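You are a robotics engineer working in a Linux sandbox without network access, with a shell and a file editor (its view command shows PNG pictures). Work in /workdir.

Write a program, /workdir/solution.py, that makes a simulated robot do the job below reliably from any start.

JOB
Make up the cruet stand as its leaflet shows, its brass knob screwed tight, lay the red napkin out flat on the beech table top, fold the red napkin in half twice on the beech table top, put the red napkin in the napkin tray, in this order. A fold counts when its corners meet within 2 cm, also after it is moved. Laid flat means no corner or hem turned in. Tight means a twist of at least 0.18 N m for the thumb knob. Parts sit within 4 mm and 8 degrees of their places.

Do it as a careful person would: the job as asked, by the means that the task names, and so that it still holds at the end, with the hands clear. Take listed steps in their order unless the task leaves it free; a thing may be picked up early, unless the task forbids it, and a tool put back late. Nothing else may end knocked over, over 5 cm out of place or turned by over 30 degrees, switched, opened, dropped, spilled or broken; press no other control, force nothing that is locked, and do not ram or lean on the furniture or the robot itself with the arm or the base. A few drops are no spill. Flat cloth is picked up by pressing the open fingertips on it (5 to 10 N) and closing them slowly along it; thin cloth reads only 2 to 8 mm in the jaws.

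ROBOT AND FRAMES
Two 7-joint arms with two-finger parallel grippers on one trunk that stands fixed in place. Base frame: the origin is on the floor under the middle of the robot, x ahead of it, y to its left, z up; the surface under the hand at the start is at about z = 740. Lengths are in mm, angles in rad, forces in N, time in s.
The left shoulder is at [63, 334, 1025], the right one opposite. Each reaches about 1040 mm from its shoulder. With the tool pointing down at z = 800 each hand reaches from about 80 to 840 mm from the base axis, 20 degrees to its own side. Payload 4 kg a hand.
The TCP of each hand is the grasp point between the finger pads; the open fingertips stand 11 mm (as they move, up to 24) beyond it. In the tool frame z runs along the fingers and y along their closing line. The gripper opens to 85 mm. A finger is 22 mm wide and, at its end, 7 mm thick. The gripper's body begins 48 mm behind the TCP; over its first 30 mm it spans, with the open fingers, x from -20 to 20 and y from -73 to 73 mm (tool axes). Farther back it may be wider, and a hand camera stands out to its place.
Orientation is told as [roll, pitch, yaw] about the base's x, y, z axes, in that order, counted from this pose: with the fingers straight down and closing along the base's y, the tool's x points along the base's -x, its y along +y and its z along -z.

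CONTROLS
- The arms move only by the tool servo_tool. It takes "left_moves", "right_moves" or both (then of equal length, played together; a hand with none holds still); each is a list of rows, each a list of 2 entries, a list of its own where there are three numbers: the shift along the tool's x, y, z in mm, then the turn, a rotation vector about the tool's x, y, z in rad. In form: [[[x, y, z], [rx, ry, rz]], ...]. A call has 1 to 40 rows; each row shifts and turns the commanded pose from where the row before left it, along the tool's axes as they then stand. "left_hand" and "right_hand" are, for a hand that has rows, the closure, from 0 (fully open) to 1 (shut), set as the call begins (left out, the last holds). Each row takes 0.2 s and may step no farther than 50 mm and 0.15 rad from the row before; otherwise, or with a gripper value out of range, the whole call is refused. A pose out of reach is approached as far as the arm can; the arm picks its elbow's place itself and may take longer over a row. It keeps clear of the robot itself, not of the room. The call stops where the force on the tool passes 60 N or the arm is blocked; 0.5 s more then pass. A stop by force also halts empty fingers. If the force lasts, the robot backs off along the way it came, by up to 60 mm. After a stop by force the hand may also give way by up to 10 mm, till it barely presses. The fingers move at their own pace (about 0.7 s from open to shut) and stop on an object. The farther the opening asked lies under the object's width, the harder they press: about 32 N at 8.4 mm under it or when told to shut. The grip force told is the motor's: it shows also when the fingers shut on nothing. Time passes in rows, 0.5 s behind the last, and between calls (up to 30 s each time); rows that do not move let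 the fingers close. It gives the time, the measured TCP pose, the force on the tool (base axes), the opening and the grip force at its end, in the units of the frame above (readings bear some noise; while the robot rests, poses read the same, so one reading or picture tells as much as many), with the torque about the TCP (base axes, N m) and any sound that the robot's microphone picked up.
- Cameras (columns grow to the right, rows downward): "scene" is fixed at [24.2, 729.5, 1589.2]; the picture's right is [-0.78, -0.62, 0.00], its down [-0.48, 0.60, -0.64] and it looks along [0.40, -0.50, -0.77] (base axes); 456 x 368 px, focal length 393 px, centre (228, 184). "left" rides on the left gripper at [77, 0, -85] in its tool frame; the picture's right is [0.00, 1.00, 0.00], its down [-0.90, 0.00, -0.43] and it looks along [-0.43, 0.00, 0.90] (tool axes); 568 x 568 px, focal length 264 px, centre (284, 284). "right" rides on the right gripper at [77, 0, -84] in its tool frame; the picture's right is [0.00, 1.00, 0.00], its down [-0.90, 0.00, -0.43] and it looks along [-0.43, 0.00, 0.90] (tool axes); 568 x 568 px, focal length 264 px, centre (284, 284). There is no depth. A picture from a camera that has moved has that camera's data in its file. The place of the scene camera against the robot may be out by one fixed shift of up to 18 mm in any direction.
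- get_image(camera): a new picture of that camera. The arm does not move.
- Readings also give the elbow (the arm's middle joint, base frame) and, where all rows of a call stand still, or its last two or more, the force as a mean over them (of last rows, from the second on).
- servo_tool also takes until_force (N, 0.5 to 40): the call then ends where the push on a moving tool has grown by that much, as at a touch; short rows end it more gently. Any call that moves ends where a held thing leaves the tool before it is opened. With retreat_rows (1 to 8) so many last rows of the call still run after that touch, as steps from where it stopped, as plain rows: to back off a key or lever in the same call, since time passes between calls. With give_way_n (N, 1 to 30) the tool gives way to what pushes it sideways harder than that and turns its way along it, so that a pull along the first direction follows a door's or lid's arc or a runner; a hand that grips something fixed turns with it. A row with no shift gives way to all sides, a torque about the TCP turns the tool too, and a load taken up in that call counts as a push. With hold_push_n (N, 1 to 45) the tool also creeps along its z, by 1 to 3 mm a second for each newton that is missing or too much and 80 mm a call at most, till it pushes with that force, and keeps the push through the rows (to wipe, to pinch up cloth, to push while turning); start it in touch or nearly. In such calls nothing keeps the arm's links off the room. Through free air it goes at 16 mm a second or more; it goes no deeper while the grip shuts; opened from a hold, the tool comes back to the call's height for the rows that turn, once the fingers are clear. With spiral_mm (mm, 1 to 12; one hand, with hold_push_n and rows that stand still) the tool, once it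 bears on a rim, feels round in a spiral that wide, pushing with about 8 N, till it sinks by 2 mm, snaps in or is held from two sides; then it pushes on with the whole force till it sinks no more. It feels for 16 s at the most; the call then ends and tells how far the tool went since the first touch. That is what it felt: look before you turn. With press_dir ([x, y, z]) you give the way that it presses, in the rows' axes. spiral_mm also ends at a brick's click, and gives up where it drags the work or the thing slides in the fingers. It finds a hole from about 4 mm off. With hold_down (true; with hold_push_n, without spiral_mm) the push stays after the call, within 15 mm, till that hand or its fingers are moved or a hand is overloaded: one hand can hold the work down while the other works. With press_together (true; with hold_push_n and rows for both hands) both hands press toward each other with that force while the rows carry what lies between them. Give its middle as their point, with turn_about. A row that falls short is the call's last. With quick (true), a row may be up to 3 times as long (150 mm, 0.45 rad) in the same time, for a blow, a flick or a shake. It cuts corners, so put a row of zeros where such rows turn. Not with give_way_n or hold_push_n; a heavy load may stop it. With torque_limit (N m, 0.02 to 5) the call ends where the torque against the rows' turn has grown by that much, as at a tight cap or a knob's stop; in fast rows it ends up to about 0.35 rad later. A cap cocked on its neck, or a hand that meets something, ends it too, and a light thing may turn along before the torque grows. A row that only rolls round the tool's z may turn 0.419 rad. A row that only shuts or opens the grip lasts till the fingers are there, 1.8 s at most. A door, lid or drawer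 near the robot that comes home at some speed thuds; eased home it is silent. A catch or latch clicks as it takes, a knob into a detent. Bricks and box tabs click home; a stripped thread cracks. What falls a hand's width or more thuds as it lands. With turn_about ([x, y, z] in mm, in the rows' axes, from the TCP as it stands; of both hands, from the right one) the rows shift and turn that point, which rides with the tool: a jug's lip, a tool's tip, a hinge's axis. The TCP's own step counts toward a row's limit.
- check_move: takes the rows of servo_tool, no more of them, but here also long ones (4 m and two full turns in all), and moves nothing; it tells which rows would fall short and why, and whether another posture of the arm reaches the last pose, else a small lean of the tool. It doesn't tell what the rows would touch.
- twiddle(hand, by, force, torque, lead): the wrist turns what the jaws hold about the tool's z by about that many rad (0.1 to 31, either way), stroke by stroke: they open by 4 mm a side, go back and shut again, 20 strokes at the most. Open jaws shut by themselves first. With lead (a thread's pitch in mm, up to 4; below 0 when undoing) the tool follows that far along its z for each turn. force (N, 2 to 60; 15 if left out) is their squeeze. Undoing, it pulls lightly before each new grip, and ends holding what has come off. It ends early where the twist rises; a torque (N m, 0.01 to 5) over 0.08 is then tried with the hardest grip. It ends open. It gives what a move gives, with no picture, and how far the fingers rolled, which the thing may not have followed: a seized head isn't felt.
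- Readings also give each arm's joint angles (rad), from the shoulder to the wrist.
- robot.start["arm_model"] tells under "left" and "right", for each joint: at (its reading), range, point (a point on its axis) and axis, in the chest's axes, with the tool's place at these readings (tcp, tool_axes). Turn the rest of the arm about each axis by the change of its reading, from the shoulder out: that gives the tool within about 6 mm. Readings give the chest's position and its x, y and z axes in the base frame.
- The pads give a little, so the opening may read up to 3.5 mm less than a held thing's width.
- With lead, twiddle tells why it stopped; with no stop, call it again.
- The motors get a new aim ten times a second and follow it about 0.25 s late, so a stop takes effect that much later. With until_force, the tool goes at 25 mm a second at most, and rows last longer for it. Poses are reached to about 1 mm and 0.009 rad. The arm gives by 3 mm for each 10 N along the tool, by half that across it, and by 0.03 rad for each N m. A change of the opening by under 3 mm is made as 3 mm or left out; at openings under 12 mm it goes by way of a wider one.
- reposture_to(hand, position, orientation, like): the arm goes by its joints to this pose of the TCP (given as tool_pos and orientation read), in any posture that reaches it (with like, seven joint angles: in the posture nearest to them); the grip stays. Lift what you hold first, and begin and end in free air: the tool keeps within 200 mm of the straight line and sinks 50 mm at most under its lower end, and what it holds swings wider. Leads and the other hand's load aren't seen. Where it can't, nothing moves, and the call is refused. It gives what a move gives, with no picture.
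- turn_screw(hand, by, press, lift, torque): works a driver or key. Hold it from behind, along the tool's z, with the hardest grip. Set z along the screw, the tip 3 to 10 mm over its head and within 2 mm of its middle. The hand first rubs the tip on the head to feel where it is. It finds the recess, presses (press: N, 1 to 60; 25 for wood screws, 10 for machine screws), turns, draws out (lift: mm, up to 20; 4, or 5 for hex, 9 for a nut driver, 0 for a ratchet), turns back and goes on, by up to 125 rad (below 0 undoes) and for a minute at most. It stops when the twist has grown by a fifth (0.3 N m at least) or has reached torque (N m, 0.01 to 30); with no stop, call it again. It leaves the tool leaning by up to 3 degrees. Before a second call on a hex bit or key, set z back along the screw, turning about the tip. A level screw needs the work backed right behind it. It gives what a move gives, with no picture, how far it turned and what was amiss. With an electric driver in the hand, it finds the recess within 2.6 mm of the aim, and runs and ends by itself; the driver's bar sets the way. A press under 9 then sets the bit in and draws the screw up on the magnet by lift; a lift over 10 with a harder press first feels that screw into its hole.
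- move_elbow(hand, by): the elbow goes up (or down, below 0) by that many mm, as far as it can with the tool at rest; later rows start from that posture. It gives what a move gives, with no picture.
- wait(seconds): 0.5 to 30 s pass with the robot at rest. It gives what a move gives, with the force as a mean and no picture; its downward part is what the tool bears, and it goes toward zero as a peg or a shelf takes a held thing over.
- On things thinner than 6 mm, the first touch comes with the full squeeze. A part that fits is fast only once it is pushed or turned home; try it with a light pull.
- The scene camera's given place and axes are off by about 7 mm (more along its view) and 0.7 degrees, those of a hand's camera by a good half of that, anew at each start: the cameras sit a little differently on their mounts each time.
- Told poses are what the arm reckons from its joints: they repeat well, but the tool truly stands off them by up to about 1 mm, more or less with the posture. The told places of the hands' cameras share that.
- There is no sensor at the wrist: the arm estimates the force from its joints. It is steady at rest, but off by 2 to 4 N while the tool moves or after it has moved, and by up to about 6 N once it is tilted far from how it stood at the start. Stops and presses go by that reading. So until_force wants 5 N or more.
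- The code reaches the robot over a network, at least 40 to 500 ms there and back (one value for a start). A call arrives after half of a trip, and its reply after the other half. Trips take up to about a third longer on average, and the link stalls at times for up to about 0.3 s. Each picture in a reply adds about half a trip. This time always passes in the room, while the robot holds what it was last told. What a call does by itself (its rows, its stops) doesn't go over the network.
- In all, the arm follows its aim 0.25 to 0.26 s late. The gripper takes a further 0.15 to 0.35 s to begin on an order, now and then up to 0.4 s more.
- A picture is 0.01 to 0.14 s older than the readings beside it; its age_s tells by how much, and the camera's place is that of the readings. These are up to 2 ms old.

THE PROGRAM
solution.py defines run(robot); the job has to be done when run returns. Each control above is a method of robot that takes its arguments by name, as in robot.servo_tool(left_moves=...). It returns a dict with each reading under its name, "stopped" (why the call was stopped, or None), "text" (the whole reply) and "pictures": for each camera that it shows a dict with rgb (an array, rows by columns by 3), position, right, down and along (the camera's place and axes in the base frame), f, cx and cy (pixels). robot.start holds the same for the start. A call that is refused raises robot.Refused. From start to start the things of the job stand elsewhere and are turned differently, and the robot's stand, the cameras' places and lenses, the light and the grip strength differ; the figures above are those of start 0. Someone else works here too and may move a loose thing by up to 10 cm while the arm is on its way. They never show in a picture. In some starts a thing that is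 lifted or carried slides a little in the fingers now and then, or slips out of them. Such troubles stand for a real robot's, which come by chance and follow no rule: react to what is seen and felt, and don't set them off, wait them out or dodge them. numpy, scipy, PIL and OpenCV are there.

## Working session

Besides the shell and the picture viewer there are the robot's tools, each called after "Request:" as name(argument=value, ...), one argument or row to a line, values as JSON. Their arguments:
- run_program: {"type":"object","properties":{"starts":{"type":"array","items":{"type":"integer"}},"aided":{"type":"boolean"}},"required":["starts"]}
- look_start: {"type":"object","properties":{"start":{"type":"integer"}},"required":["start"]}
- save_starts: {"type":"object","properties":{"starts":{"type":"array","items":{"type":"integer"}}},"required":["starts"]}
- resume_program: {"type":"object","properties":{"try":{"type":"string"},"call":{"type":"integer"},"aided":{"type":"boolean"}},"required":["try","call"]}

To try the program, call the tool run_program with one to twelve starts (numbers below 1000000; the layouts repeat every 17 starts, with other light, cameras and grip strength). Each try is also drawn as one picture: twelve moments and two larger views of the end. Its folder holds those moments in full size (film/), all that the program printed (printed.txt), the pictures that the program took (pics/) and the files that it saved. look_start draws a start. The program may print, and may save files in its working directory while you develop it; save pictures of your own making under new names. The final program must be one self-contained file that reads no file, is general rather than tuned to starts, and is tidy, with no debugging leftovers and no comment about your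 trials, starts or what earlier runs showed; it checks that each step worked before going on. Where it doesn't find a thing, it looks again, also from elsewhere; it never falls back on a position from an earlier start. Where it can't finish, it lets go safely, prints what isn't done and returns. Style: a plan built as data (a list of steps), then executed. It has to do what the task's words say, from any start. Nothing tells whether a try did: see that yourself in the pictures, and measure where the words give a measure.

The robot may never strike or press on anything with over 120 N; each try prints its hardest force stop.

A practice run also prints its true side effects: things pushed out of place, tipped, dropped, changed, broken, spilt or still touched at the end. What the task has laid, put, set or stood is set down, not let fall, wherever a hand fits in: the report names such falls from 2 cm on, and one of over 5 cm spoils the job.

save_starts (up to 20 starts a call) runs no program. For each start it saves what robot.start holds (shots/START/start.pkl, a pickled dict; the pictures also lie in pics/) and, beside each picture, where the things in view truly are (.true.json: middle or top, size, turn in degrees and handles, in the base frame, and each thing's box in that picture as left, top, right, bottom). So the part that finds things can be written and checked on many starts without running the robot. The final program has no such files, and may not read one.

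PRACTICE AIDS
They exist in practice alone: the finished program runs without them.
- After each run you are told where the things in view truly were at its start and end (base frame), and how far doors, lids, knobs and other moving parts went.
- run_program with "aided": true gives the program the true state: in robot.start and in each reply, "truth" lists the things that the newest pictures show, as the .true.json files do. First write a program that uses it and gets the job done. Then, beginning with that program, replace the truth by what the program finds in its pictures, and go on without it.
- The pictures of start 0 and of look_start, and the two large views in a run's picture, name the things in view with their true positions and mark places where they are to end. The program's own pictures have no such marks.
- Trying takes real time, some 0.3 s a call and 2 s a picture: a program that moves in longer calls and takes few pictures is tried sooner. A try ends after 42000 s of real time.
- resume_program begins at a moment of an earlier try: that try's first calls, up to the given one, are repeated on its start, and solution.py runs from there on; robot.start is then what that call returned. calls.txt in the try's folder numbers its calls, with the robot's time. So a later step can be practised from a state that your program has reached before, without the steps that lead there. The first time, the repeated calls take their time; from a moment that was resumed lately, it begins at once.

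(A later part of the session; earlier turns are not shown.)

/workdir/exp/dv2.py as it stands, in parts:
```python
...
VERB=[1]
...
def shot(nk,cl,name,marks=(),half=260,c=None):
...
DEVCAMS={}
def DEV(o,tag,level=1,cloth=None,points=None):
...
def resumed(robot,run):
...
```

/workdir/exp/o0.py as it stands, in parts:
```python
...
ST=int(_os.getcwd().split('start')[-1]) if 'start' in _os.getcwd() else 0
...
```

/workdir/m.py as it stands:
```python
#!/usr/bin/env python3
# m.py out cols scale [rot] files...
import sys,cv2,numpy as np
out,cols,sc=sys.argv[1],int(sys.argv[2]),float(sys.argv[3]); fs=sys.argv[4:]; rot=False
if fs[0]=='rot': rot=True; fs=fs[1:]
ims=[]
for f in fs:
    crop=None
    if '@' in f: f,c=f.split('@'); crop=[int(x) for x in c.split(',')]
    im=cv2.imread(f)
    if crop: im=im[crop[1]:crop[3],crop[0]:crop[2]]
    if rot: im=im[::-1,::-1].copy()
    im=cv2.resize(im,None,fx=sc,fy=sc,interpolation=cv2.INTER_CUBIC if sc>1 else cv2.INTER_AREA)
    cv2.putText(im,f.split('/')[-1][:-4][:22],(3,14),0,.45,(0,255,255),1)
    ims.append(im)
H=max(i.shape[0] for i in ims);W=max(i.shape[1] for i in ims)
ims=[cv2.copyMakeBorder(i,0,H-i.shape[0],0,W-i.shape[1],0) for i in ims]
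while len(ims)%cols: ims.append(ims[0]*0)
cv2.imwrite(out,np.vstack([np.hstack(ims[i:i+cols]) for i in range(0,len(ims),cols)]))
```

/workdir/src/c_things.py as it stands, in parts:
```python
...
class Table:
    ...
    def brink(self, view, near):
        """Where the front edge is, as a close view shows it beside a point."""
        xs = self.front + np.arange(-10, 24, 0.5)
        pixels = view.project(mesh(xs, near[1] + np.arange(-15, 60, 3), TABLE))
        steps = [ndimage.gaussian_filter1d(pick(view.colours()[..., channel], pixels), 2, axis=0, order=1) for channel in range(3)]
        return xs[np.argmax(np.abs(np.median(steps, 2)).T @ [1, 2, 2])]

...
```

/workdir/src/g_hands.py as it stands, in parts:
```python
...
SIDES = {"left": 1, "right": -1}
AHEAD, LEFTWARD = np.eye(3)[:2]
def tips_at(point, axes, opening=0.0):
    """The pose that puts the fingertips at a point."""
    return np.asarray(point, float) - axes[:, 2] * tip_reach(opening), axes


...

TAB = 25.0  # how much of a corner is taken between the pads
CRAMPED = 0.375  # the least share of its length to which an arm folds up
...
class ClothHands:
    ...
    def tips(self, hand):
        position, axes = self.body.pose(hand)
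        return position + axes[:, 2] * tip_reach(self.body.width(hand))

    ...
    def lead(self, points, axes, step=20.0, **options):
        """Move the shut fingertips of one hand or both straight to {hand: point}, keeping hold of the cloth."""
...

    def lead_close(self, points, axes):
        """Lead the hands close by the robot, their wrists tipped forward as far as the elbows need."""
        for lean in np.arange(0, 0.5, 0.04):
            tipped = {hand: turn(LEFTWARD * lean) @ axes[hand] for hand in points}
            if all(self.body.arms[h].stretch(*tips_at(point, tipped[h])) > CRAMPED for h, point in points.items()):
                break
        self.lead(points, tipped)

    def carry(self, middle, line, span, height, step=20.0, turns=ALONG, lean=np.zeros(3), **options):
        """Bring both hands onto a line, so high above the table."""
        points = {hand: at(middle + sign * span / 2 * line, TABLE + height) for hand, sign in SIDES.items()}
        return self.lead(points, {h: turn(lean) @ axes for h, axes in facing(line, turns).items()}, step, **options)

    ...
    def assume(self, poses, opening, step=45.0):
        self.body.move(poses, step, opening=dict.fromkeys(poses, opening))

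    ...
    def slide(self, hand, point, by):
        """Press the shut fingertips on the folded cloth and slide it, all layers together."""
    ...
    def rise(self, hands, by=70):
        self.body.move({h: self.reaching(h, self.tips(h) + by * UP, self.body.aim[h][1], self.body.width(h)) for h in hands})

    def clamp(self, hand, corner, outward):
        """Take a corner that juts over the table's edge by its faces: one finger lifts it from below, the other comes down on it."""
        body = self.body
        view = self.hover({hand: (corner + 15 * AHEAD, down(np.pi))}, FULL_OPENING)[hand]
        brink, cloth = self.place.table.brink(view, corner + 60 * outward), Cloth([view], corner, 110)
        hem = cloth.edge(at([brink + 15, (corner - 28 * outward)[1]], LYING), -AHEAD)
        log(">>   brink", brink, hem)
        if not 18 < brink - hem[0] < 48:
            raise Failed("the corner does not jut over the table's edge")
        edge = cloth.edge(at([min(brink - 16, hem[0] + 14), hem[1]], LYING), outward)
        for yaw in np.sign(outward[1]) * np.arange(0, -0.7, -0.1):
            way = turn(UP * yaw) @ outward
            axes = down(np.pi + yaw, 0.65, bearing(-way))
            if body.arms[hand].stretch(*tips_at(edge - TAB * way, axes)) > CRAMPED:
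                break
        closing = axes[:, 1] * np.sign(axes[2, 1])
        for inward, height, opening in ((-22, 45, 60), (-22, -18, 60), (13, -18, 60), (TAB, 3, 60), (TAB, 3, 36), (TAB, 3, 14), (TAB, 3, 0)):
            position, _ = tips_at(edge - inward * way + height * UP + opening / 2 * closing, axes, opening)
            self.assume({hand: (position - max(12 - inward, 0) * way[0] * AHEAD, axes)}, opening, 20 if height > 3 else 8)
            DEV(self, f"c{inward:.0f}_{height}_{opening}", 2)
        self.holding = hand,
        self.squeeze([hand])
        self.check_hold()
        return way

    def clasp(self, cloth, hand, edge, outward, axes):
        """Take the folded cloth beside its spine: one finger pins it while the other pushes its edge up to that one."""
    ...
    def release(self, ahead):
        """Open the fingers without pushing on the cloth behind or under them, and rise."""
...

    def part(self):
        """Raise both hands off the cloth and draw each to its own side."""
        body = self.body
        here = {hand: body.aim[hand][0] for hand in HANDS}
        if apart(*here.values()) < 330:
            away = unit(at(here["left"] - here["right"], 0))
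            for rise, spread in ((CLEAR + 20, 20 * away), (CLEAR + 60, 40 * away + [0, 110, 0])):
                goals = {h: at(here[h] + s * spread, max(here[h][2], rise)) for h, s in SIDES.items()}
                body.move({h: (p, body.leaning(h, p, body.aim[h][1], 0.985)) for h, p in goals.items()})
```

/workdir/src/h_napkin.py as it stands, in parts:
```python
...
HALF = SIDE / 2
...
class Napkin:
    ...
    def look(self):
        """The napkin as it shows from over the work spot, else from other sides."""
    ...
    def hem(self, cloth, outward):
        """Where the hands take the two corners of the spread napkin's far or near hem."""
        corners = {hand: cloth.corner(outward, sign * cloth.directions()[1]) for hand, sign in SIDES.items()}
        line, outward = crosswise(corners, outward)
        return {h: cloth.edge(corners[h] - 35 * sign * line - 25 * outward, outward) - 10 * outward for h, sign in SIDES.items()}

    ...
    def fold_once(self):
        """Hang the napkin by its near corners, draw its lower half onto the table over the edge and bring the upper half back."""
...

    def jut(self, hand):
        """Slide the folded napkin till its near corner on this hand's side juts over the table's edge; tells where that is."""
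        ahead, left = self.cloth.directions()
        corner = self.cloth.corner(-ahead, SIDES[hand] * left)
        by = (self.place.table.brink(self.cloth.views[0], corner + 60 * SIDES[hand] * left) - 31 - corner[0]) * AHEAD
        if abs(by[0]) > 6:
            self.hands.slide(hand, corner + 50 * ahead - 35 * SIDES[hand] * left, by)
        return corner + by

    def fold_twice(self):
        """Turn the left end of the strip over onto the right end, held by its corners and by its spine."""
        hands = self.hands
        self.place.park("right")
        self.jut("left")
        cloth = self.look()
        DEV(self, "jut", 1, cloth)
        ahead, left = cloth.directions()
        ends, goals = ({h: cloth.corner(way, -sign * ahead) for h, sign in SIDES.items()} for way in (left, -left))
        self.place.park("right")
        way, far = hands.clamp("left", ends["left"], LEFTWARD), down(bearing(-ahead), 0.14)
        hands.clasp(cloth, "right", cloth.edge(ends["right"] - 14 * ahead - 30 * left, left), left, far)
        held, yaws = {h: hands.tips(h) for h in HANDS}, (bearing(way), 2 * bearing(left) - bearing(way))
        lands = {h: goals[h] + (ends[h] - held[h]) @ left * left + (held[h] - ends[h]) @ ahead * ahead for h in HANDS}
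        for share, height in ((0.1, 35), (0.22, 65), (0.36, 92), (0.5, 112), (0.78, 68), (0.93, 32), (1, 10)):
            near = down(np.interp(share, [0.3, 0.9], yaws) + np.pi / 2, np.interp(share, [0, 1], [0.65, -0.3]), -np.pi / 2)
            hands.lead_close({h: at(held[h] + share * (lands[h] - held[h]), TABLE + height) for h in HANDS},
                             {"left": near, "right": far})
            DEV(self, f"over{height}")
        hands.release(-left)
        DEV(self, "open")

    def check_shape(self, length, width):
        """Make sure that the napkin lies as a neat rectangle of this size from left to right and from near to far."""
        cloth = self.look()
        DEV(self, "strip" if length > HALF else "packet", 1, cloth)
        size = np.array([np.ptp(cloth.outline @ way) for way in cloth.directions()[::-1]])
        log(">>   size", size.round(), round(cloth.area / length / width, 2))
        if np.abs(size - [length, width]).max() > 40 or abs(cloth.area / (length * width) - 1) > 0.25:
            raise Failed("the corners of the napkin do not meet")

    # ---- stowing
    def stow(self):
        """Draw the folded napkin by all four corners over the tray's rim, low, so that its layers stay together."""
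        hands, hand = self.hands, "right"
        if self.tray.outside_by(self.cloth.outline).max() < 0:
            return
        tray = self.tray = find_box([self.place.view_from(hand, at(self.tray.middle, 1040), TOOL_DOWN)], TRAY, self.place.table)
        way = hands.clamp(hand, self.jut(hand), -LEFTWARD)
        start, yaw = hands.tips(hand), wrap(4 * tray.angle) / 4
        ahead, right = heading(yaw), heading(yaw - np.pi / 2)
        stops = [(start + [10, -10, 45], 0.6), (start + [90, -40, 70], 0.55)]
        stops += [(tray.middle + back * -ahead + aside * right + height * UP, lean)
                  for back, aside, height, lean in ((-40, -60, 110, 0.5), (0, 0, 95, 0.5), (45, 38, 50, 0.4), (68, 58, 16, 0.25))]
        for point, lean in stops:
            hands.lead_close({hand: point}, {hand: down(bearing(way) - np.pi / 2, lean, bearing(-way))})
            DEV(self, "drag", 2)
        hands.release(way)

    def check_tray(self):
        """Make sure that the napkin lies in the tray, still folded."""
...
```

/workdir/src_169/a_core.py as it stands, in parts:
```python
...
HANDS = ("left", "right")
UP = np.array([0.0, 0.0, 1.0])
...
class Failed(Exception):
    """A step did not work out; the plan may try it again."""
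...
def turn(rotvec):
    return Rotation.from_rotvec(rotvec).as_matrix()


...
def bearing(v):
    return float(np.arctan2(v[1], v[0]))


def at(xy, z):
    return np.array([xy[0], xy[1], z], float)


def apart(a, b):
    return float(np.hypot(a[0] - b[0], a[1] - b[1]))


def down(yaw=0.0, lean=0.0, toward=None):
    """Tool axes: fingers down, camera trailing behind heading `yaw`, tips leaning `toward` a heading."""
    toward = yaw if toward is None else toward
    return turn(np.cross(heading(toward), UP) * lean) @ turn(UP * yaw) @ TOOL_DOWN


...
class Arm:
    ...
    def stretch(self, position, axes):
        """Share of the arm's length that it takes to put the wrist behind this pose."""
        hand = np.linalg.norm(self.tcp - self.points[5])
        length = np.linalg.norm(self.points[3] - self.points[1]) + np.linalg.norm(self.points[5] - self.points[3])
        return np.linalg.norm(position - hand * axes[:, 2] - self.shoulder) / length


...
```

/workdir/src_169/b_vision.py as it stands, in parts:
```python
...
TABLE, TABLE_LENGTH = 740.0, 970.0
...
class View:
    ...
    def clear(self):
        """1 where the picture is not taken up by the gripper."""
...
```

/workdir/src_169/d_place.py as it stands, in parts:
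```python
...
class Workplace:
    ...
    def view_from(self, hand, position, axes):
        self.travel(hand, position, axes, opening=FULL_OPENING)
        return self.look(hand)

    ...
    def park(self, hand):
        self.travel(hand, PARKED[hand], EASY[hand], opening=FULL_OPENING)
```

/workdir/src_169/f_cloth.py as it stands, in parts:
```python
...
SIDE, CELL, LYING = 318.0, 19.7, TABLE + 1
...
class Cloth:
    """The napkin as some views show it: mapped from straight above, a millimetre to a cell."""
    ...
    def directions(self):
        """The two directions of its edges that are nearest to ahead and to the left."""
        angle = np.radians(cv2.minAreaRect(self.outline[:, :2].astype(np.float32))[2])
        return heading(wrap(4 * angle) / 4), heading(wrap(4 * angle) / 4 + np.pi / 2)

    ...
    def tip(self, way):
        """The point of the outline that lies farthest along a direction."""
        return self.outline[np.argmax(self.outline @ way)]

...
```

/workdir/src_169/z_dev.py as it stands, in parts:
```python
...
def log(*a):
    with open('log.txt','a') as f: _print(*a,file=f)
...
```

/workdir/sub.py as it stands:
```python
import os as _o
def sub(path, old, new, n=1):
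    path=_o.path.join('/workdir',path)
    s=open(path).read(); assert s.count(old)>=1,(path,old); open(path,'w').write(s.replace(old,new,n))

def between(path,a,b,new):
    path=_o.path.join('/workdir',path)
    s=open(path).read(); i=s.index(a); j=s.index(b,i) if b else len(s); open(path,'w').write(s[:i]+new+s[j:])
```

View /workdir/v/a.png

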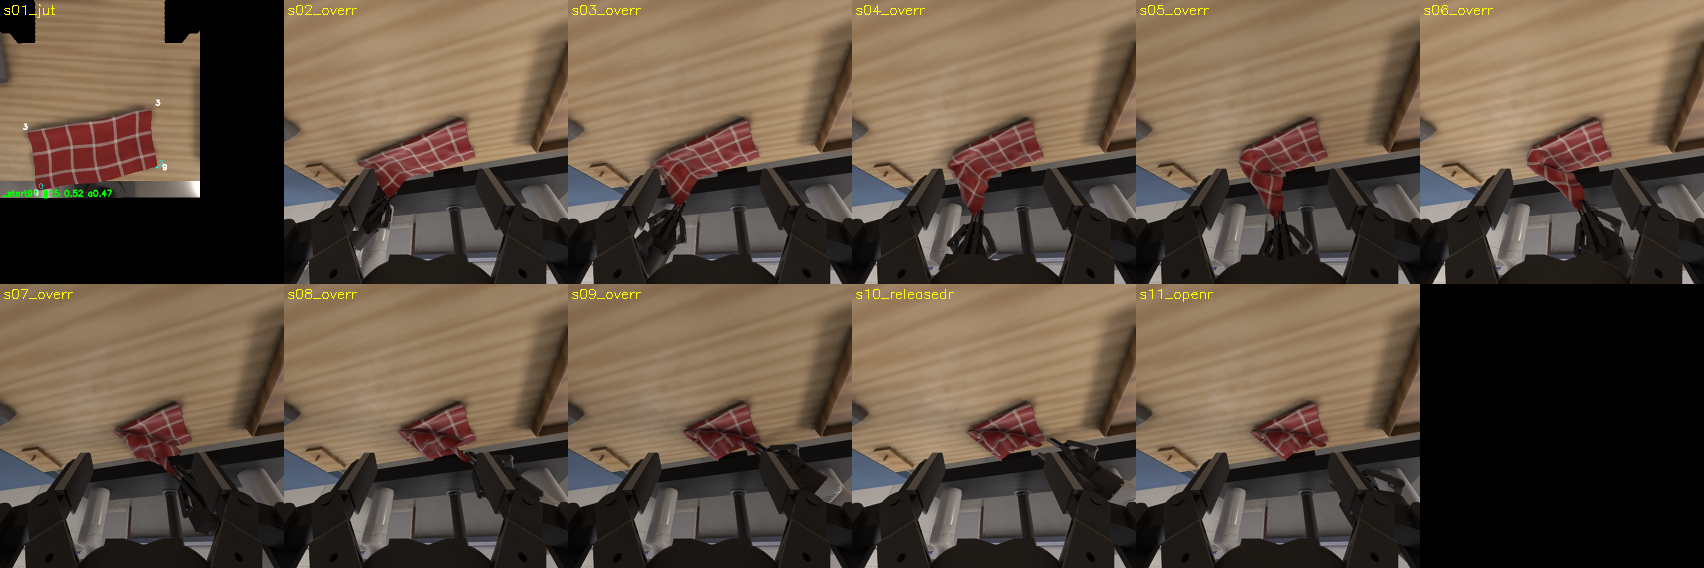

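```bash
cd /workdir && grep -n "def scoop" -A32 src_169/g_hands.py; grep -n "def fold_twice" -A42 src_169/h_napkin.py; grep -h -E "scooped|!! FAILED fold2" runs/169_start*/log.txt runs/158_start*/log.txt | cut -c1-170 | head -30; grep -E "^#(2[0-7]) " runs/174_start91/log.txt | cut -c1-150; tail -2 runs/174_start91/log.txt | cut -c200-500
```

```text
184:    def scoop(self, cloth, edges, outward, axes):
185-        """Take both layers at {hand: point of an edge}, as a ridge between the edge and its first stripe."""
186-        body, pins, widest = self.body, {}, 0
187-        for hand, view in self.hover(*stance(edges, outward, axes, -2 * CELL - 6, 8)).items():
188-            edge = edges[hand] + cloth.shift_in(view, edges[hand])
189-            stripe = Cloth([view], edge, 110).on_stripe(edge - 2 * CELL * outward, across(outward), 16)
190-            bite = max(apart(stripe, edge), 2 * CELL) + 3
191-            pins[hand], widest = at(edge - bite * outward, TABLE + 11), max(widest, bite + 6)
192-            log(">>   bite", round(apart(stripe, edge)))
193-        self.rake(pins, outward, axes, widest, 6)
194-        heights = {hand: body.pose(hand)[0][2] + 4.5 for hand in edges}
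195-        for _ in range(4):
196-            lacking = {hand: height - body.pose(hand)[0][2] for hand, height in heights.items()}
197-            if max(map(abs, lacking.values())) > 0.7:
198-                body.move({hand: (body.aim[hand][0] + by * UP, None) for hand, by in lacking.items()})
199-        body.move({h: (body.aim[h][0] - 6.5 * outward, None) for h in edges}, 1.5, opening=dict.fromkeys(edges, 0))
200-        self.squeeze(edges)
201-        self.check_hold()
202-        DEV(self, "scooped")
203-
204-    def clasp(self, cloth, hand, spine, outward, axes):
205-        """Take the folded napkin by the faces of its spine, stood up between the fingers."""
206-        view = self.hover(*stance({hand: spine}, outward, {hand: axes}, -29, 8))[hand]
207-        spine = spine + cloth.shift_in(view, spine)
208-        spine = Cloth([view], spine, 110, LYING + 6).edge(spine - 25 * outward, outward)
209-        self.rake({hand: at(spine - 29 * outward, TABLE + 16)}, outward, {hand: axes}, 39, 10)
210-        position, axes = self.body.aim[hand]
211-        self.bear([({hand: (position - 5 * outward, axes)}, 0)], 5)
212-        self.squeeze([hand])
213-        DEV(self, "clasped")
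214-
215-    def release(self, ahead):
216-        """Open the fingers without pushing on the cloth behind them, and rise."""
317:    def fold_twice(self):
318-        """Turn the right end of the strip over onto the left end, drawn to the right if that is too far off."""
319-        hands, (ahead, left) = self.hands, self.cloth.directions()
320-        goals = {hand: self.cloth.corner(left, sign * ahead) for hand, sign in SIDES.items()}
321-        cloud = self.cruet.obstacles(None)
322-
323-        def fits(pull):
324-            poses = {h: tips_at(at(goals[h] - (pull + 30) * left - 20 * SIDES[h] * ahead, LYING), axes, 76)
325-                     for h, axes in facing(ahead, WRISTS_APART).items()}
326-            return all(self.body.arms[h].stretch(*pose) < 0.97 and clearance(*pose, 76, cloud) > 10 for h, pose in poses.items())
327-
328-        most = min(goal[1] for goal in goals.values()) - DRAWN_BACK - self.tray.cloud()[:, 1].max() + 20
329-        pull = next((pull for pull in np.arange(0, most, 10) if fits(pull)), max(most, 0))
330-        log(">>   pull", pull, most)
331-        start, line, span = self.take_end(self.cloth)
332-        if pull:
333-            goals = {hand: goal - pull * left for hand, goal in goals.items()}
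334-            along = (sum(goals.values()) / 2 - start) @ left - DRAWN_BACK
335-            hands.carry(start + along * left, line, span, DRAWN_HEIGHT, 15, WRISTS_APART)
336-            DEV(self, "pulled", 2)
337-        for back, height, within in ((155, 108, 50), (ROLL + 50, 70, 20), (ROLL + 15, 40, 0), (ROLL, 18, 0)):
338-            line = unit(ahead + crosswise(goals, left)[0])
339-            hands.carry(goals["left"] - (HEM_INSET - 3 + span / 2) * line - back * left, line, span, height, 20, WRISTS_APART)
340-            if within:
341-                goals = self.corners_ahead(goals, left, ahead, within)
342-        DEV(self, "down", 2)
343-        hands.unroll(across(line), line, facing(line, WRISTS_APART))
344-
345-    def check_shape(self, length, width):
346-        """Make sure that the napkin lies as a neat rectangle of this size from left to right and from near to far."""
347-        cloth = self.look()
348-        DEV(self, "strip" if length > HALF else "packet", 1, cloth)
349-        size = np.array([np.ptp(cloth.outline @ way) for way in cloth.directions()[::-1]])
350-        log(">>   size", size.round(), round(cloth.area / length / width, 2))
351-        if np.abs(size - [length, width]).max() > 40 or abs(cloth.area / (length * width) - 1) > 0.25:
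352-            raise Failed("the corners of the napkin do not meet")
353-
354-    # ---- stowing
355-
356-    def stow(self):
357-        """Draw the folded napkin by its spine over the tray's rim, low, so that its layers stay together."""
358-        hands, hand, cloth = self.hands, "right", self.cloth
359-        if self.tray.outside_by(cloth.outline).max() < 0:
>>   scooped  #572 10 [534, 189, 741] [-4, 9, 1] 23 [540, -76, 747] [7, 8, 15] tips [([512, -69, 749], 2.8), ([422, -88, 749], 2.3)]
>>   scooped  #665 32 [529, 210, 741] [-1, 12, 0] 01 [546, -54, 753] [0, 8, 8] tips [([511, -38, 748], 2.4), ([413, -41, 749], 1.9)]
>>   scooped  #599 03 [562, 188, 741] [-5, 5, 2] 12 [509, -92, 746] [27, 15, 28] tips [([484, -75, 746], 2.4), ([388, -78, 746], 2.0)]
>>   scooped  #545 10 [526, 371, 741] [5, 5, 2] 23 [537, 106, 741] [3, -6, 20] tips [([504, 99, 750], 2.1), ([416, 86, 747], 2.1)]
>>   scooped  #652 32 [545, 167, 741] [3, 6, 1] 01 [534, -118, 744] [-16, 29, 26] tips [([506, -85, 748], 2.0), ([413, -83, 749], 7.1)]
>>   scooped  #548 32 [545, 172, 741] [4, 4, 5] 01 [556, -89, 749] [-2, -5, 13] tips [([519, -85, 745], 2.7), ([428, -84, 749], 2.7)]
>>   scooped  #596 order 3210 [552, 167, 741] [[9, 2, 1], [-6, 26, 14], [-8, 19, 17]] SPREAD 31 28 tips [([400, 420, 1068], 85.1), ([446, 112, 745], 9.5)]
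>>   scooped  #588 12 [549, 176, 741] [13, 8, 0] 03 [543, -92, 745] [4, -1, 14] tips [([511, -75, 746], 2.9), ([426, -73, 749], 2.9)]
>>   scooped  #635 order 1203 [547, 184, 741] [[11, 7, 0], [5, -14, 16], [-5, 11, 18]] SPREAD 27 26 tips [([400, 421, 1070], 85.1), ([466, 106, 745], 3.2)]
!! FAILED fold2 513 stopped in row 1 (left hand): the arm was blocked (hand on the other arm); the commanded pose is now the measured one
!! FAILED fold2 685 stopped in row 1 (left hand): the arm was blocked (hand on the other arm); the commanded pose is now the measured one
>>   scooped  #461 01 [572, 165, 741] [-7, -1, 0] 23 [590, -134, 743] [-18, 6, 5] tips [([547, -111, 747], 1.9), ([464, -127, 749], 1.6)]
>>   scooped  #471 03 [563, 307, 742] [2, -6, 0] 12 [511, 43, 757] [5, -11, 13] tips [([484, 44, 748], 2.9), ([400, 43, 750], 2.3)]
>>   scooped  #759 32 [532, 257, 743] [-2, 6, 1] 01 [549, 6, 741] [-8, -10, 0] tips [([516, 8, 747], 2.5), ([428, 0, 747], 2.5)]
>>   scooped  #601 23 [560, 257, 741] [-2, 0, 2] 10 [510, -21, 741] [16, 6, 21] tips [([488, 3, 748], 2.3), ([407, 19, 748], 3.6)]
>>   scooped  #584 03 [567, 245, 742] [-9, 4, 1] 12 [498, -26, 741] [3, 0, 4] tips [([473, -10, 747], 2.4), ([391, -10, 748], 2.4)]
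#20 989.6 servo L6 [276.5, 204.0, 818.1] [0.65, 0.0, 2.84] q[2.4, 0.1, 0.4, 0.2] F[2, -2, -1] w60.0 g0.1  [2s] 
#21 992.1 servo L8 [275.3, 204.0, 754.8] [0.65, 0.0, 2.84] q[2.4, 0.2, 0.2, 0.3] F[2, -2, 1] w60.0 g0.0  [2s] 
#22 993.9 servo L5 [275.4, 171.2, 754.5] [0.65, 0.0, 2.84] q[2.4, 0.1, 0.1, 0.2] F[2, -2, 0] w60.0 g0.0  [3s] 
#23 995.5 servo L4 [271.5, 159.4, 776.1] [0.64, 0.0, 2.84] q[2.4, 0.1, 0.1, 0.2] F[3, -2, 0] w60.0 g0.0  [5s] 
#24 996.8 servo L2 [275.5, 170.7, 772.0] [0.65, 0.0, 2.84] q[2.4, 0.1, 0.2, 0.2] F[1, -3, 1] w36.1 g0.0  [5s] 
#25 998.0 servo L2 [278.8, 180.5, 765.5] [0.65, 0.0, 2.84] q[2.4, 0.1, 0.2, 0.2] F[1, -3, 1] w14.0 g0.0  [5s] 
#26 999.7 servo L1 [279.8, 185.7, 761.8] [0.65, 0.0, 2.84] q[2.4, 0.1, 0.2, 0.2] F[2, -2, 1] w1.2 g25.9  [7s] 
#27 1000.9 servo L2 [282.8, 170.4, 799.0] [0.59, -0.04, 2.89] q[2.4, 0.0, 0.3, 0.1] F[1, -2, 0] w1.2 g25.8  [5s] 

.1  [1s] {'left hand out of reach, approached as far as the arm can': 'row 1 (row 1: the arm would meet the other arm; short by 32.0 mm and 0.0 rad)', 'right hand out of reach, approached as far as the arm can': 'row 1 (row 1: the arm would meet the other arm; short by 10.0 mm and 0.0 rad)'}
```

```bash
cd /workdir && cat > /tmp/e.py <<'EOF'
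exec(open('/workdir/sub.py').read())
between('src/h_napkin.py','''    def jut(self''','''    def check_shape''','''    def jut(self, hand):
        """Slide the folded napkin till its near corner on this hand's side juts over the table's edge, where the arm has room."""
        place, side, cloth = self.place, SIDES[hand], self.cloth
        place.park("right" if hand == "left" else "left")
        for tries in range(4):
            view = place.view_from(hand, at([place.table.front - 20, cloth.middle[1] + 50 * side], 1010), down(np.pi))
            cloth = self.cloth = Cloth([view], cloth.middle, 280)
            ahead, left = cloth.directions()
            corner = cloth.corner(-ahead, side * left)
            goal = at([place.table.brink(view, corner + 60 * side * left) - JUT, corner[1]], LYING)
            spare = place.table.left - 175 - cloth.tip(LEFTWARD)[1]
            while goal[1] < corner[1] + spare and self.hands.cramped(hand, goal, clamping(side * LEFTWARD)):
                goal[1] += 5
            by = goal - corner + 15 * LEFTWARD * (goal[1] > corner[1])
            DEV(self, "jut", 1, cloth)
            log(">>   by", by.round())
            if abs(by[0]) < 4 + 2 * tries and by[1] < 40:
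                return corner
            point = cloth.middle if by[1] * side < -40 else corner + 60 * ahead - 50 * side * left
            self.hands.slide(hand, point, by)
        raise Failed("the corner does not jut over the table's edge")

    def fold_twice(self):
        """Turn the left end of the strip over onto the right end, held by its corners and by its spine."""
        hands = self.hands
        self.jut("left")
        ahead, left = self.cloth.directions()
        ends, goals = ({h: self.cloth.corner(way, -sign * ahead) for h, sign in SIDES.items()} for way in (left, -left))
        way = hands.clamp("left", ends["left"], LEFTWARD)
        hands.clasp(self.cloth, "right", self.cloth.edge(ends["right"] - 20 * ahead - 30 * left, left), left, down(bearing(-ahead), 0.08))
        held, yaws = {h: hands.tips(h) for h in HANDS}, (bearing(way), 2 * bearing(left) - bearing(way))
        lands = {h: goals[h] + (ends[h] - held[h]) @ left * left + (held[h] - ends[h]) @ ahead * ahead for h in HANDS}
        for share, height, lean in ((0.07, 38, 0.7), (0.18, 70, 0.45), (0.33, 98, 0.2), (0.5, 112, 0), (0.78, 72, -0.2),
                                    (0.93, 34, -0.4), (1, 10, -0.5)):
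            hands.lead_close({h: at(held[h] + share * (lands[h] - held[h]), TABLE + height) for h in HANDS},
                             {"left": down(np.interp(share, [0.3, 0.9], yaws) + np.pi / 2, lean, -np.pi / 2),
                              "right": down(bearing(-ahead), 0.24)})
            DEV(self, f"over{height}")
        hands.release(-left)
        DEV(self, "open")

''')
between('src/g_hands.py','''        if not 18 < brink - hem[0]''','''        self.holding = hand,''','''        if not 18 < brink - hem[0] < 55:
            raise Failed("the corner does not jut over the table's edge")
        edge = cloth.edge(at([brink - 23, hem[1]], LYING), outward)
        ways = [turn(UP * yaw * outward[1]) @ outward for yaw in np.arange(0.2, -0.5, -0.05)]
        way = next((way for way in ways if not self.cramped(hand, edge - TAB * way, clamping(way))), ways[-1])
        axes, edge = clamping(way), edge + TAB * way[0] * AHEAD
        closing = axes[:, 1] * np.sign(axes[2, 1])
        for inward, height, opening in ((-25, 40, 60), (-25, -32, 60), (20, -32, 60), (22, -15, 32), (23, -3, 14), (TAB, 5, 0)):
            position, _ = tips_at(edge - inward * way + height * UP + opening / 2 * closing, axes, opening)
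            shy = max(way[0], 0) * (80 - inward) * (height < -5 or inward < 0)
            self.assume({hand: (position - shy * AHEAD, axes)}, opening, 20 if height > 5 else 8)
            DEV(self, f"c{inward:.0f}", 2)
''')
between('src/g_hands.py','''    def lead_close(''','''    def carry(''','''    def cramped(self, hand, point, axes):
        """Whether the wrist would be nearer to the shoulder than the elbow allows."""
        return self.body.arms[hand].stretch(*tips_at(point, axes)) < 0.37

    def lead_close(self, points, axes):
        """Lead the hands close by the robot, their wrists tipped forward as far as the elbows need."""
        for lean in np.arange(0, 0.5, 0.04):
            tipped = {hand: turn(LEFTWARD * lean) @ axes[hand] for hand in points}
            if not any(self.cramped(hand, point - 8 * AHEAD, tipped[hand]) for hand, point in points.items()):
                break
        self.lead(points, tipped)

''')
between('src/g_hands.py','TAB = 25.0','ALONG = ','''def clamping(outward):
    """Tool axes for taking an edge by its faces: leaned far over it, with the camera on the table's side."""
    return down(bearing(outward) + np.pi / 2 * np.sign(outward[1]), 0.9, bearing(-outward))


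JUT, TAB = 35.0, 24.0  # how far a corner is slid over the table's edge, and how deep it is taken between the pads
''')
sub('src/h_napkin.py','stops = [(start + [10, -10, 45], 0.6), (start + [90, -40, 70], 0.55)]','stops = [(start + [10, -10, 40], 0.8), (start + [70, -60, 60], 0.8)]')
EOF
python3 /tmp/e.py
cat > exp/e1.py <<'EOF'
def run(robot):
    nk,b=resumed(robot,f'169_start{ST}'); log('>> began',_time.strftime('%H:%M:%S'),nk.place.table.front); hs=nk.hands
    VERB[0]=2; DEVCAMS.clear(); DEVCAMS.update(clasped='r',w39='r',w16='r',over10='lr',released='lr',open='lr',over112='s',drag='r',c22='l',c23='l',c24='l')
    cl=nk.look()
    ov=nk.overhang; nk.overhang=lambda *a:ov(*a) or 12
    if cl.area>0.7*SIDE**2: nk.fold_once(); nk.check_shape(SIDE,HALF)
    nk.fold_twice(); shot(nk,nk.look(),'packet',(),130,nk.cloth.middle); DEVCAMS.update(c22='r',c23='r',c24='r',released='r'); nk.stow(); nk.check_tray()
EOF
./mk.sh exp/dv2.py exp/o0.py exp/e1.py
```

```text
(no output)
```

Request:
resume_program(
  try="172_start91",
  call=397,
  aided=true,
)

```text
start 91: the program crashed; ended at 1017 s after 54 calls; force stops 0; side effects: tt napkin is still touched; picture: runs/175_start91/film.png
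truly, at the start (base frame, mm): cruet stand middle [614.0, 238.0, 803.0], turned -89.0 degrees; handle post middle [415.0, 352.0, 796.0], turned -95.0 degrees; salt shaker middle [335.0, 126.0, 778.0], turned -148.0 degrees; pepper shaker middle [453.0, 258.0, 778.0], turned 80.0 degrees; sesame oil cruet middle [471.0, 168.0, 784.0], turned 32.0 degrees; rice vinegar cruet middle [530.0, 38.0, 784.0], turned -152.0 degrees; thumb knob middle [401.0, 398.0, 751.0], turned -5.0 degrees; red napkin middle [812.0, -315.0, 770.0], its own corners [[823.0, -186.0, 759.0], [705.0, -331.0, 756.0], [821.0, -448.0, 757.0], [915.0, -295.0, 757.0]], 32% lying open; beech table top top [648.0, -50.0, 740.0], turned -90.0 degrees; napkin tray top [458.0, -370.0, 745.0], turned -90.0 degrees; napkin tray middle [458.0, -370.0, 754.0], turned -90.0 degrees; peg board middle [385.0, 355.0, 755.0], turned -95.0 degrees; linen basket middle [810.0, -315.0, 758.0], turned -123.0 degrees
truly, at the end (base frame, mm): cruet stand middle [612.0, 343.0, 803.0], turned -81.0 degrees; handle post middle [612.0, 344.0, 810.0], turned -82.0 degrees; salt shaker middle [566.0, 375.0, 790.0], turned 138.0 degrees; pepper shaker middle [579.0, 298.0, 790.0], turned 134.0 degrees; sesame oil cruet middle [644.0, 388.0, 796.0], turned -94.0 degrees; rice vinegar cruet middle [657.0, 310.0, 796.0], turned -8.0 degrees; thumb knob middle [612.0, 343.0, 865.0], turned 70.0 degrees; red napkin middle [365.0, 53.0, 775.0], its own corners [[290.0, 86.0, 858.0], [286.0, 85.0, 881.0], [303.0, -64.0, 742.0], [306.0, -65.0, 741.0]], 29% lying open; beech table top top [648.0, -50.0, 740.0], turned -90.0 degrees; napkin tray top [458.0, -370.0, 745.0], turned -90.0 degrees; peg board middle [385.0, 355.0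, 755.0], turned -95.0 degrees
Traceback (most recent call last):
  File "solution.py", line 2533, in run
    nk.fold_twice(); shot(nk,nk.look(),'packet',(),130,nk.cloth.middle); DEVCAMS.update(c22='r',c23='r',c24='r',released='r'); nk.stow(); nk.check_tray()
    ~~~~~~~~~~~~~^^
  File "solution.py", line 2261, in fold_twice
    hands.lead_close({h: at(held[h] + share * (lands[h] - held[h]), TABLE + height) for h in HANDS},
    ~~~~~~~~~~~~~~~~^^^^^^^^^^^^^^^^^^^^^^^^^^^^^^^^^^^^^^^^^^^^^^^^^^^^^^^^^^^^^^^^^^^^^^^^^^^^^^^^
  File "solution.py", line 1754, in lead_close
    self.lead(points, tipped)
    ~~~~~~~~~^^^^^^^^^^^^^^^^
  File "solution.py", line 1738, in lead
    touched = self.body.move(poses, step, **options)
  File "solution.py", line 235, in move
    return self.play({h: glide(self.aim[h], g, count, spins[h]) for h, g in goals.items()}, **options)
           ~~~~~~~~~^^^^^^^^^^^^^^^^^^^^^^^^^^^^^^^^^^^^^^^^^^^^^^^^^^^^^^^^^^^^^^^^^^^^^^^^^^^^^^^^^^
  File "solution.py", line 196, in play
    raise OutOfReach(f"the {hand} hand cannot reach {np.round(aim_p)}")
<run_path>.OutOfReach: the left hand cannot reach [307.   6. 836.]
```

```bash
cd /workdir && cat > la.sh <<'EOF'
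#!/bin/bash
cd /workdir; d=$(ls -d runs/* | tail -1); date; echo $d; grep -E ">>|!!|reach" $d/log.txt | sed 's/#[0-9]* [0-9.]* servo.*{/{/' | cut -c1-${3:-170}; python3 m.py v/a.png ${1:-6} ${2:-0.5} $d/s[0-9]*.png
EOF
chmod +x la.sh; ./la.sh
```

```text
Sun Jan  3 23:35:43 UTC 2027
runs/175_start91
>> began 23:31:01 300.0
>> jut call 7 t 954.5 open 0.52 area 0.476 01 [331, 201, 741] [1, -4, 4] 32 [333, -118, 741] [0, 2, 1]
>>   by [-69.  55.   0.]
>> jut call 16 t 968.6 open 0.51 area 0.471 01 [274, 241, 717] [-9, -4, 10] 32 [314, -75, 741] [-2, 2, 1]
>>   by [-4.  0.  0.]
>>   brink 298.0 [274.         211.88162045 741.        ]
>>   c-25     #21 01 [274, 241, 717] [-9, -4, 10] 32 [314, -75, 741] [-2, 2, 1] tips [([272, 245, 805], 60.5), ([400, -420, 1068], 85.1)]
>>   c-25     #23 01 [274, 241, 717] [-9, -4, 10] 32 [314, -75, 741] [-2, 2, 1] tips [([272, 245, 733], 60.5), ([400, -420, 1068], 85.1)]
>>   c20      #25 01 [275, 228, 718] [-13, 8, 20] 32 [314, -75, 741] [-2, 2, 1] tips [([272, 200, 733], 60.5), ([400, -420, 1068], 85.1)]
>>   c22      #27 01 [274, 225, 735] [-10, 8, 27] 32 [314, -75, 741] [-2, 2, 1] tips [([272, 206, 738], 32.4), ([400, -420, 1068], 85.1)]
>>   c23      #29 01 [275, 224, 746] [-7, 9, 23] 32 [314, -75, 741] [-2, 2, 1] tips [([275, 211, 744], 14.5), ([400, -420, 1068], 85.1)]
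>>   c24      #31 01 [273, 222, 752] [-5, 18, 15] 32 [306, -65, 741] [-3, 2, 1] tips [([275, 214, 746], 2.3), ([400, -420, 1068], 85.1)]
>>   w39      #39 01 [271, 221, 752] [-5, 19, 15] 32 [306, -65, 741] [-3, 2, 1] tips [([274, 214, 746], 2.3), ([389, 247, 742], 38.9)]
>>   w16      #43 01 [271, 221, 752] [-4, 19, 16] 32 [306, -65, 741] [-3, 2, 1] tips [([274, 214, 747], 2.3), ([389, 236, 742], 16.3)]
>>   clasped  #45 01 [273, 222, 752] [-5, 18, 15] 32 [306, -65, 741] [-3, 1, 1] tips [([275, 214, 746], 2.3), ([388, 229, 742], 8.1)]
>>   over38   #47 01 [277, 201, 786] [0, 15, 19] 32 [306, -65, 741] [-3, 1, 1] tips [([279, 195, 778], 2.3), ([391, 209, 774], 2.1)]
>>   over70   #49 01 [281, 170, 819] [-2, 10, 22] 32 [306, -65, 741] [-3, 1, 1] tips [([283, 166, 810], 2.3), ([395, 180, 811], 2.1)]
>>   over98   #51 01 [285, 131, 845] [-5, 4, 22] 32 [306, -65, 741] [-3, 1, 1] tips [([289, 129, 835], 2.3), ([403, 135, 843], 2.1)]
>>   over112  #53 01 [290, 91, 858] [-4, -1, 23] 32 [306, -65, 741] [-3, 1, 1] tips [([294, 92, 849], 2.3), ([409, 88, 855], 2.1)]
{'left hand out of reach, approached as far as the arm can': 'row 1 (row 1: the arm would meet the other arm; short by 17.0 mm and 0.052 rad)'}
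```

View /workdir/v/a.png

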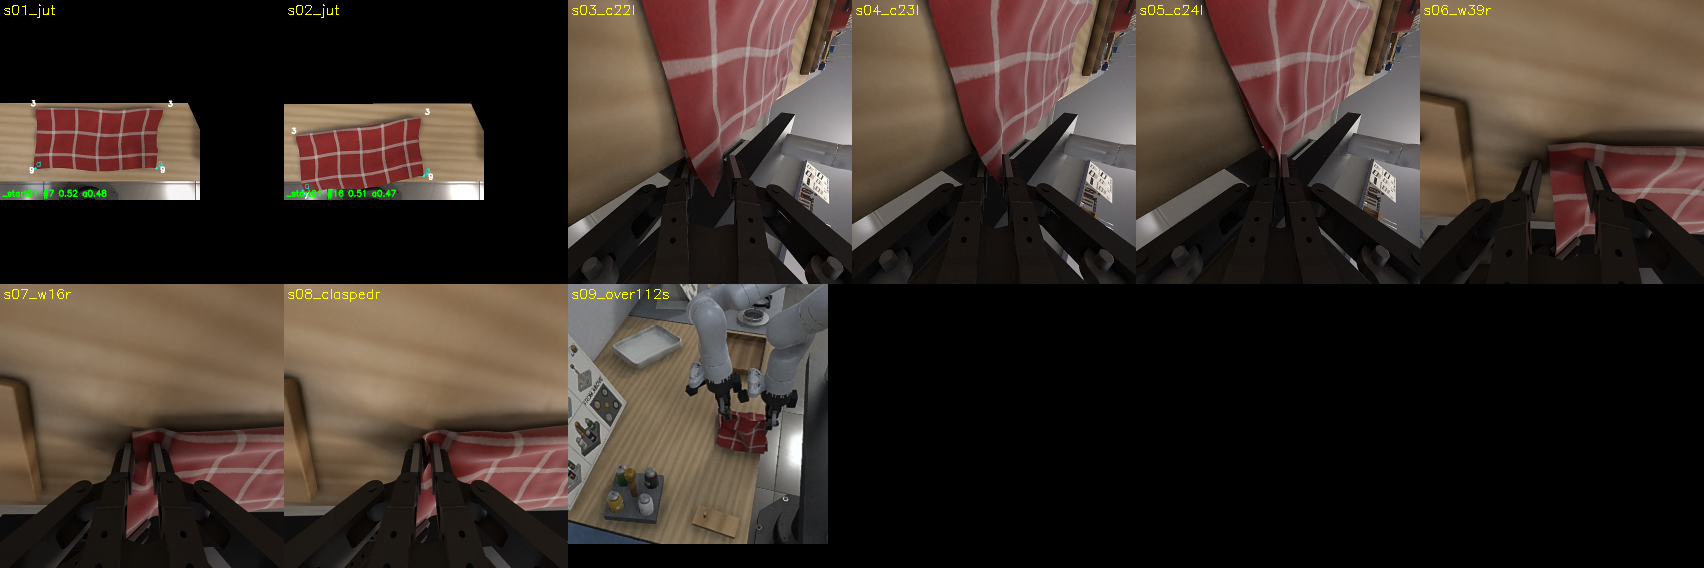

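```bash
cd /workdir && cat > /tmp/e.py <<'EOF'
exec(open('/workdir/sub.py').read())
between('src/h_napkin.py','''        held, yaws = {h''','''    def check_shape''','''        held, yaws = {h: hands.tips(h) for h in HANDS}, np.array([bearing(way), 2 * bearing(left) - bearing(way)]) + np.pi / 2
        lands = {h: goals[h] + (ends[h] - held[h]) @ left * left + (held[h] - ends[h]) @ ahead * ahead for h in HANDS}
        for share, lead, lean in ((0.06, 0, 0.65), (0.18, 0, 0.45), (0.33, 0, 0.25), (0.5, 0, 0.1), (0.7, 0.03, 0), (0.87, 0.08, 0)):
            shares = {"left": share, "right": share + lead}
            hands.lead_close({h: at(held[h] + s * (lands[h] - held[h]), TABLE + 112 * (4 * s * (1 - s)) ** 0.8) for h, s in shares.items()},
                             {"left": down(np.interp(share, [0.3, 0.9], yaws), lean, -np.pi / 2),
                              "right": turn(AHEAD * 0.6 * share ** 2) @ down(bearing(-ahead), 0.24)})
            DEV(self, f"over{share}")
        hands.release("right", -left, 35)
        self.place.park("right")
        goal = Cloth([self.place.look("left")], goals["left"], 140).tip(-2 * left - ahead)
        log(">>   goal", goal, goals["left"])
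        land = lands["left"] + (goal - goals["left"]) * (apart(goal, goals["left"]) < 35)
        for back, height, lean in ((14, 36, 0.6), (0, 12, 0.85)):
            hands.lead_close({"left": at(land + back * left, TABLE + height)}, {"left": down(yaws[1], lean, np.pi / 2)})
        DEV(self, "landed")
        hands.release("left", -left)
        DEV(self, "open")

''')
between('src/g_hands.py','''        if not 18 < brink - hem[0]''','''        self.holding = hand,''','''        if not 12 < brink - hem[0] < 45:
            raise Failed("the corner does not jut over the table's edge")
        edge = cloth.edge(at([brink - 8, hem[1]], LYING), outward) - 10 * AHEAD
        ways = [turn(UP * yaw * outward[1]) @ outward for yaw in np.arange(0.2, -0.5, -0.05)]
        way = next((way for way in ways if not self.cramped(hand, edge - TAB * way, clamping(way))), ways[-1])
        axes, edge = clamping(way), edge + TAB * min(way[0], 0) * AHEAD
        closing = axes[:, 1] * np.sign(axes[2, 1])
        for inward, height, opening in ((-30, 35, 72), (-30, -42, 72), (22, -42, 72), (22, -18, 38), (23, -4, 16), (TAB, 5, 0)):
            position, _ = tips_at(edge - inward * way + height * UP + opening / 2 * closing, axes, opening)
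            shy = max(5 + way[0] * (90 - inward), 0) * (opening > 20)
            self.assume({hand: (position - shy * AHEAD, axes)}, opening, 20 if height > 5 else 10)
            DEV(self, f"c{opening}", 2)
''')
sub('src/g_hands.py','np.sign(outward[1]), 0.9,','np.sign(outward[1]), 0.85,')
sub('src/g_hands.py','JUT, TAB = 35.0','JUT, TAB = 26.0')
between('src/g_hands.py','''    def release(self''','''    def part''','''    def release(self, hand, ahead, sweep=0):
        """Open the fingers without pushing on the cloth behind or under them, sweep its end ahead, and rise."""
        self.holding, axes = tuple(other for other in self.holding if other != hand), self.body.aim[hand][1]
        point = self.tips(hand) + 14 * ahead + 18 * abs(axes[2, 1]) * UP
        for by in sorted({0, sweep}):
            self.assume({hand: tips_at(point + by * (ahead - 0.4 * UP), axes, 36)}, 36, 7)
        DEV(self, "released" + hand, 2)
        self.rise([hand], 70)

''')
sub('src/h_napkin.py','hands.release(way)','hands.release(hand, way)')
sub('exp/e1.py',"DEVCAMS.update(clasped='r',w39='r',w16='r',over10='lr',released='lr',open='lr',over112='s',drag='r',c22='l',c23='l',c24='l')","DEVCAMS.update({'over0.87':'lr'},clasped='r',landed='l',releasedright='r',releasedleft='l',open='l',drag='r',c38='l',c0='l')")
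sub('exp/e1.py',"c22='r',c23='r',c24='r',released='r'","c38='r',c0='r'")
EOF
python3 /tmp/e.py
./mk.sh exp/dv2.py exp/o0.py exp/e1.py
```

```text
(no output)
```

Request:
resume_program(
  try="172_start91",
  call=397,
  aided=true,
)

```text
start 91: the program ran to its end; ended at 1131 s after 125 calls; force stops 0; side effects: none; picture: runs/176_start91/film.png
truly, at the start (base frame, mm): cruet stand middle [614.0, 238.0, 803.0], turned -89.0 degrees; handle post middle [415.0, 352.0, 796.0], turned -95.0 degrees; salt shaker middle [335.0, 126.0, 778.0], turned -148.0 degrees; pepper shaker middle [453.0, 258.0, 778.0], turned 80.0 degrees; sesame oil cruet middle [471.0, 168.0, 784.0], turned 32.0 degrees; rice vinegar cruet middle [530.0, 38.0, 784.0], turned -152.0 degrees; thumb knob middle [401.0, 398.0, 751.0], turned -5.0 degrees; red napkin middle [812.0, -315.0, 770.0], its own corners [[823.0, -186.0, 759.0], [705.0, -331.0, 756.0], [821.0, -448.0, 757.0], [915.0, -295.0, 757.0]], 32% lying open; beech table top top [648.0, -50.0, 740.0], turned -90.0 degrees; napkin tray top [458.0, -370.0, 745.0], turned -90.0 degrees; napkin tray middle [458.0, -370.0, 754.0], turned -90.0 degrees; peg board middle [385.0, 355.0, 755.0], turned -95.0 degrees; linen basket middle [810.0, -315.0, 758.0], turned -123.0 degrees
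truly, at the end (base frame, mm): cruet stand middle [612.0, 343.0, 803.0], turned -81.0 degrees; handle post middle [612.0, 344.0, 810.0], turned -82.0 degrees; salt shaker middle [566.0, 375.0, 790.0], turned 138.0 degrees; pepper shaker middle [579.0, 298.0, 790.0], turned 134.0 degrees; sesame oil cruet middle [644.0, 388.0, 796.0], turned -94.0 degrees; rice vinegar cruet middle [657.0, 310.0, 796.0], turned -8.0 degrees; thumb knob middle [612.0, 343.0, 865.0], turned 70.0 degrees; red napkin middle [469.0, -385.0, 749.0], its own corners [[385.0, -452.0, 751.0], [386.0, -457.0, 746.0], [397.0, -458.0, 746.0], [399.0, -459.0, 746.0]], 27% lying open; beech table top top [648.0, -50.0, 740.0], turned -90.0 degrees; napkin tray top [458.0, -370.0, 745.0], turned -90.0 degrees; napkin tray middle [458.0, -370.0, 754.0], turned -90.0 degrees; peg board middle [385.0, 355.0, 755.0], turned -95.0 degrees; splash collar middle [423.0, -665.0, 753.0], turned -90.0 degrees; linen basket middle [811.0, -315.0, 758.0], turned -123.0 degrees
```

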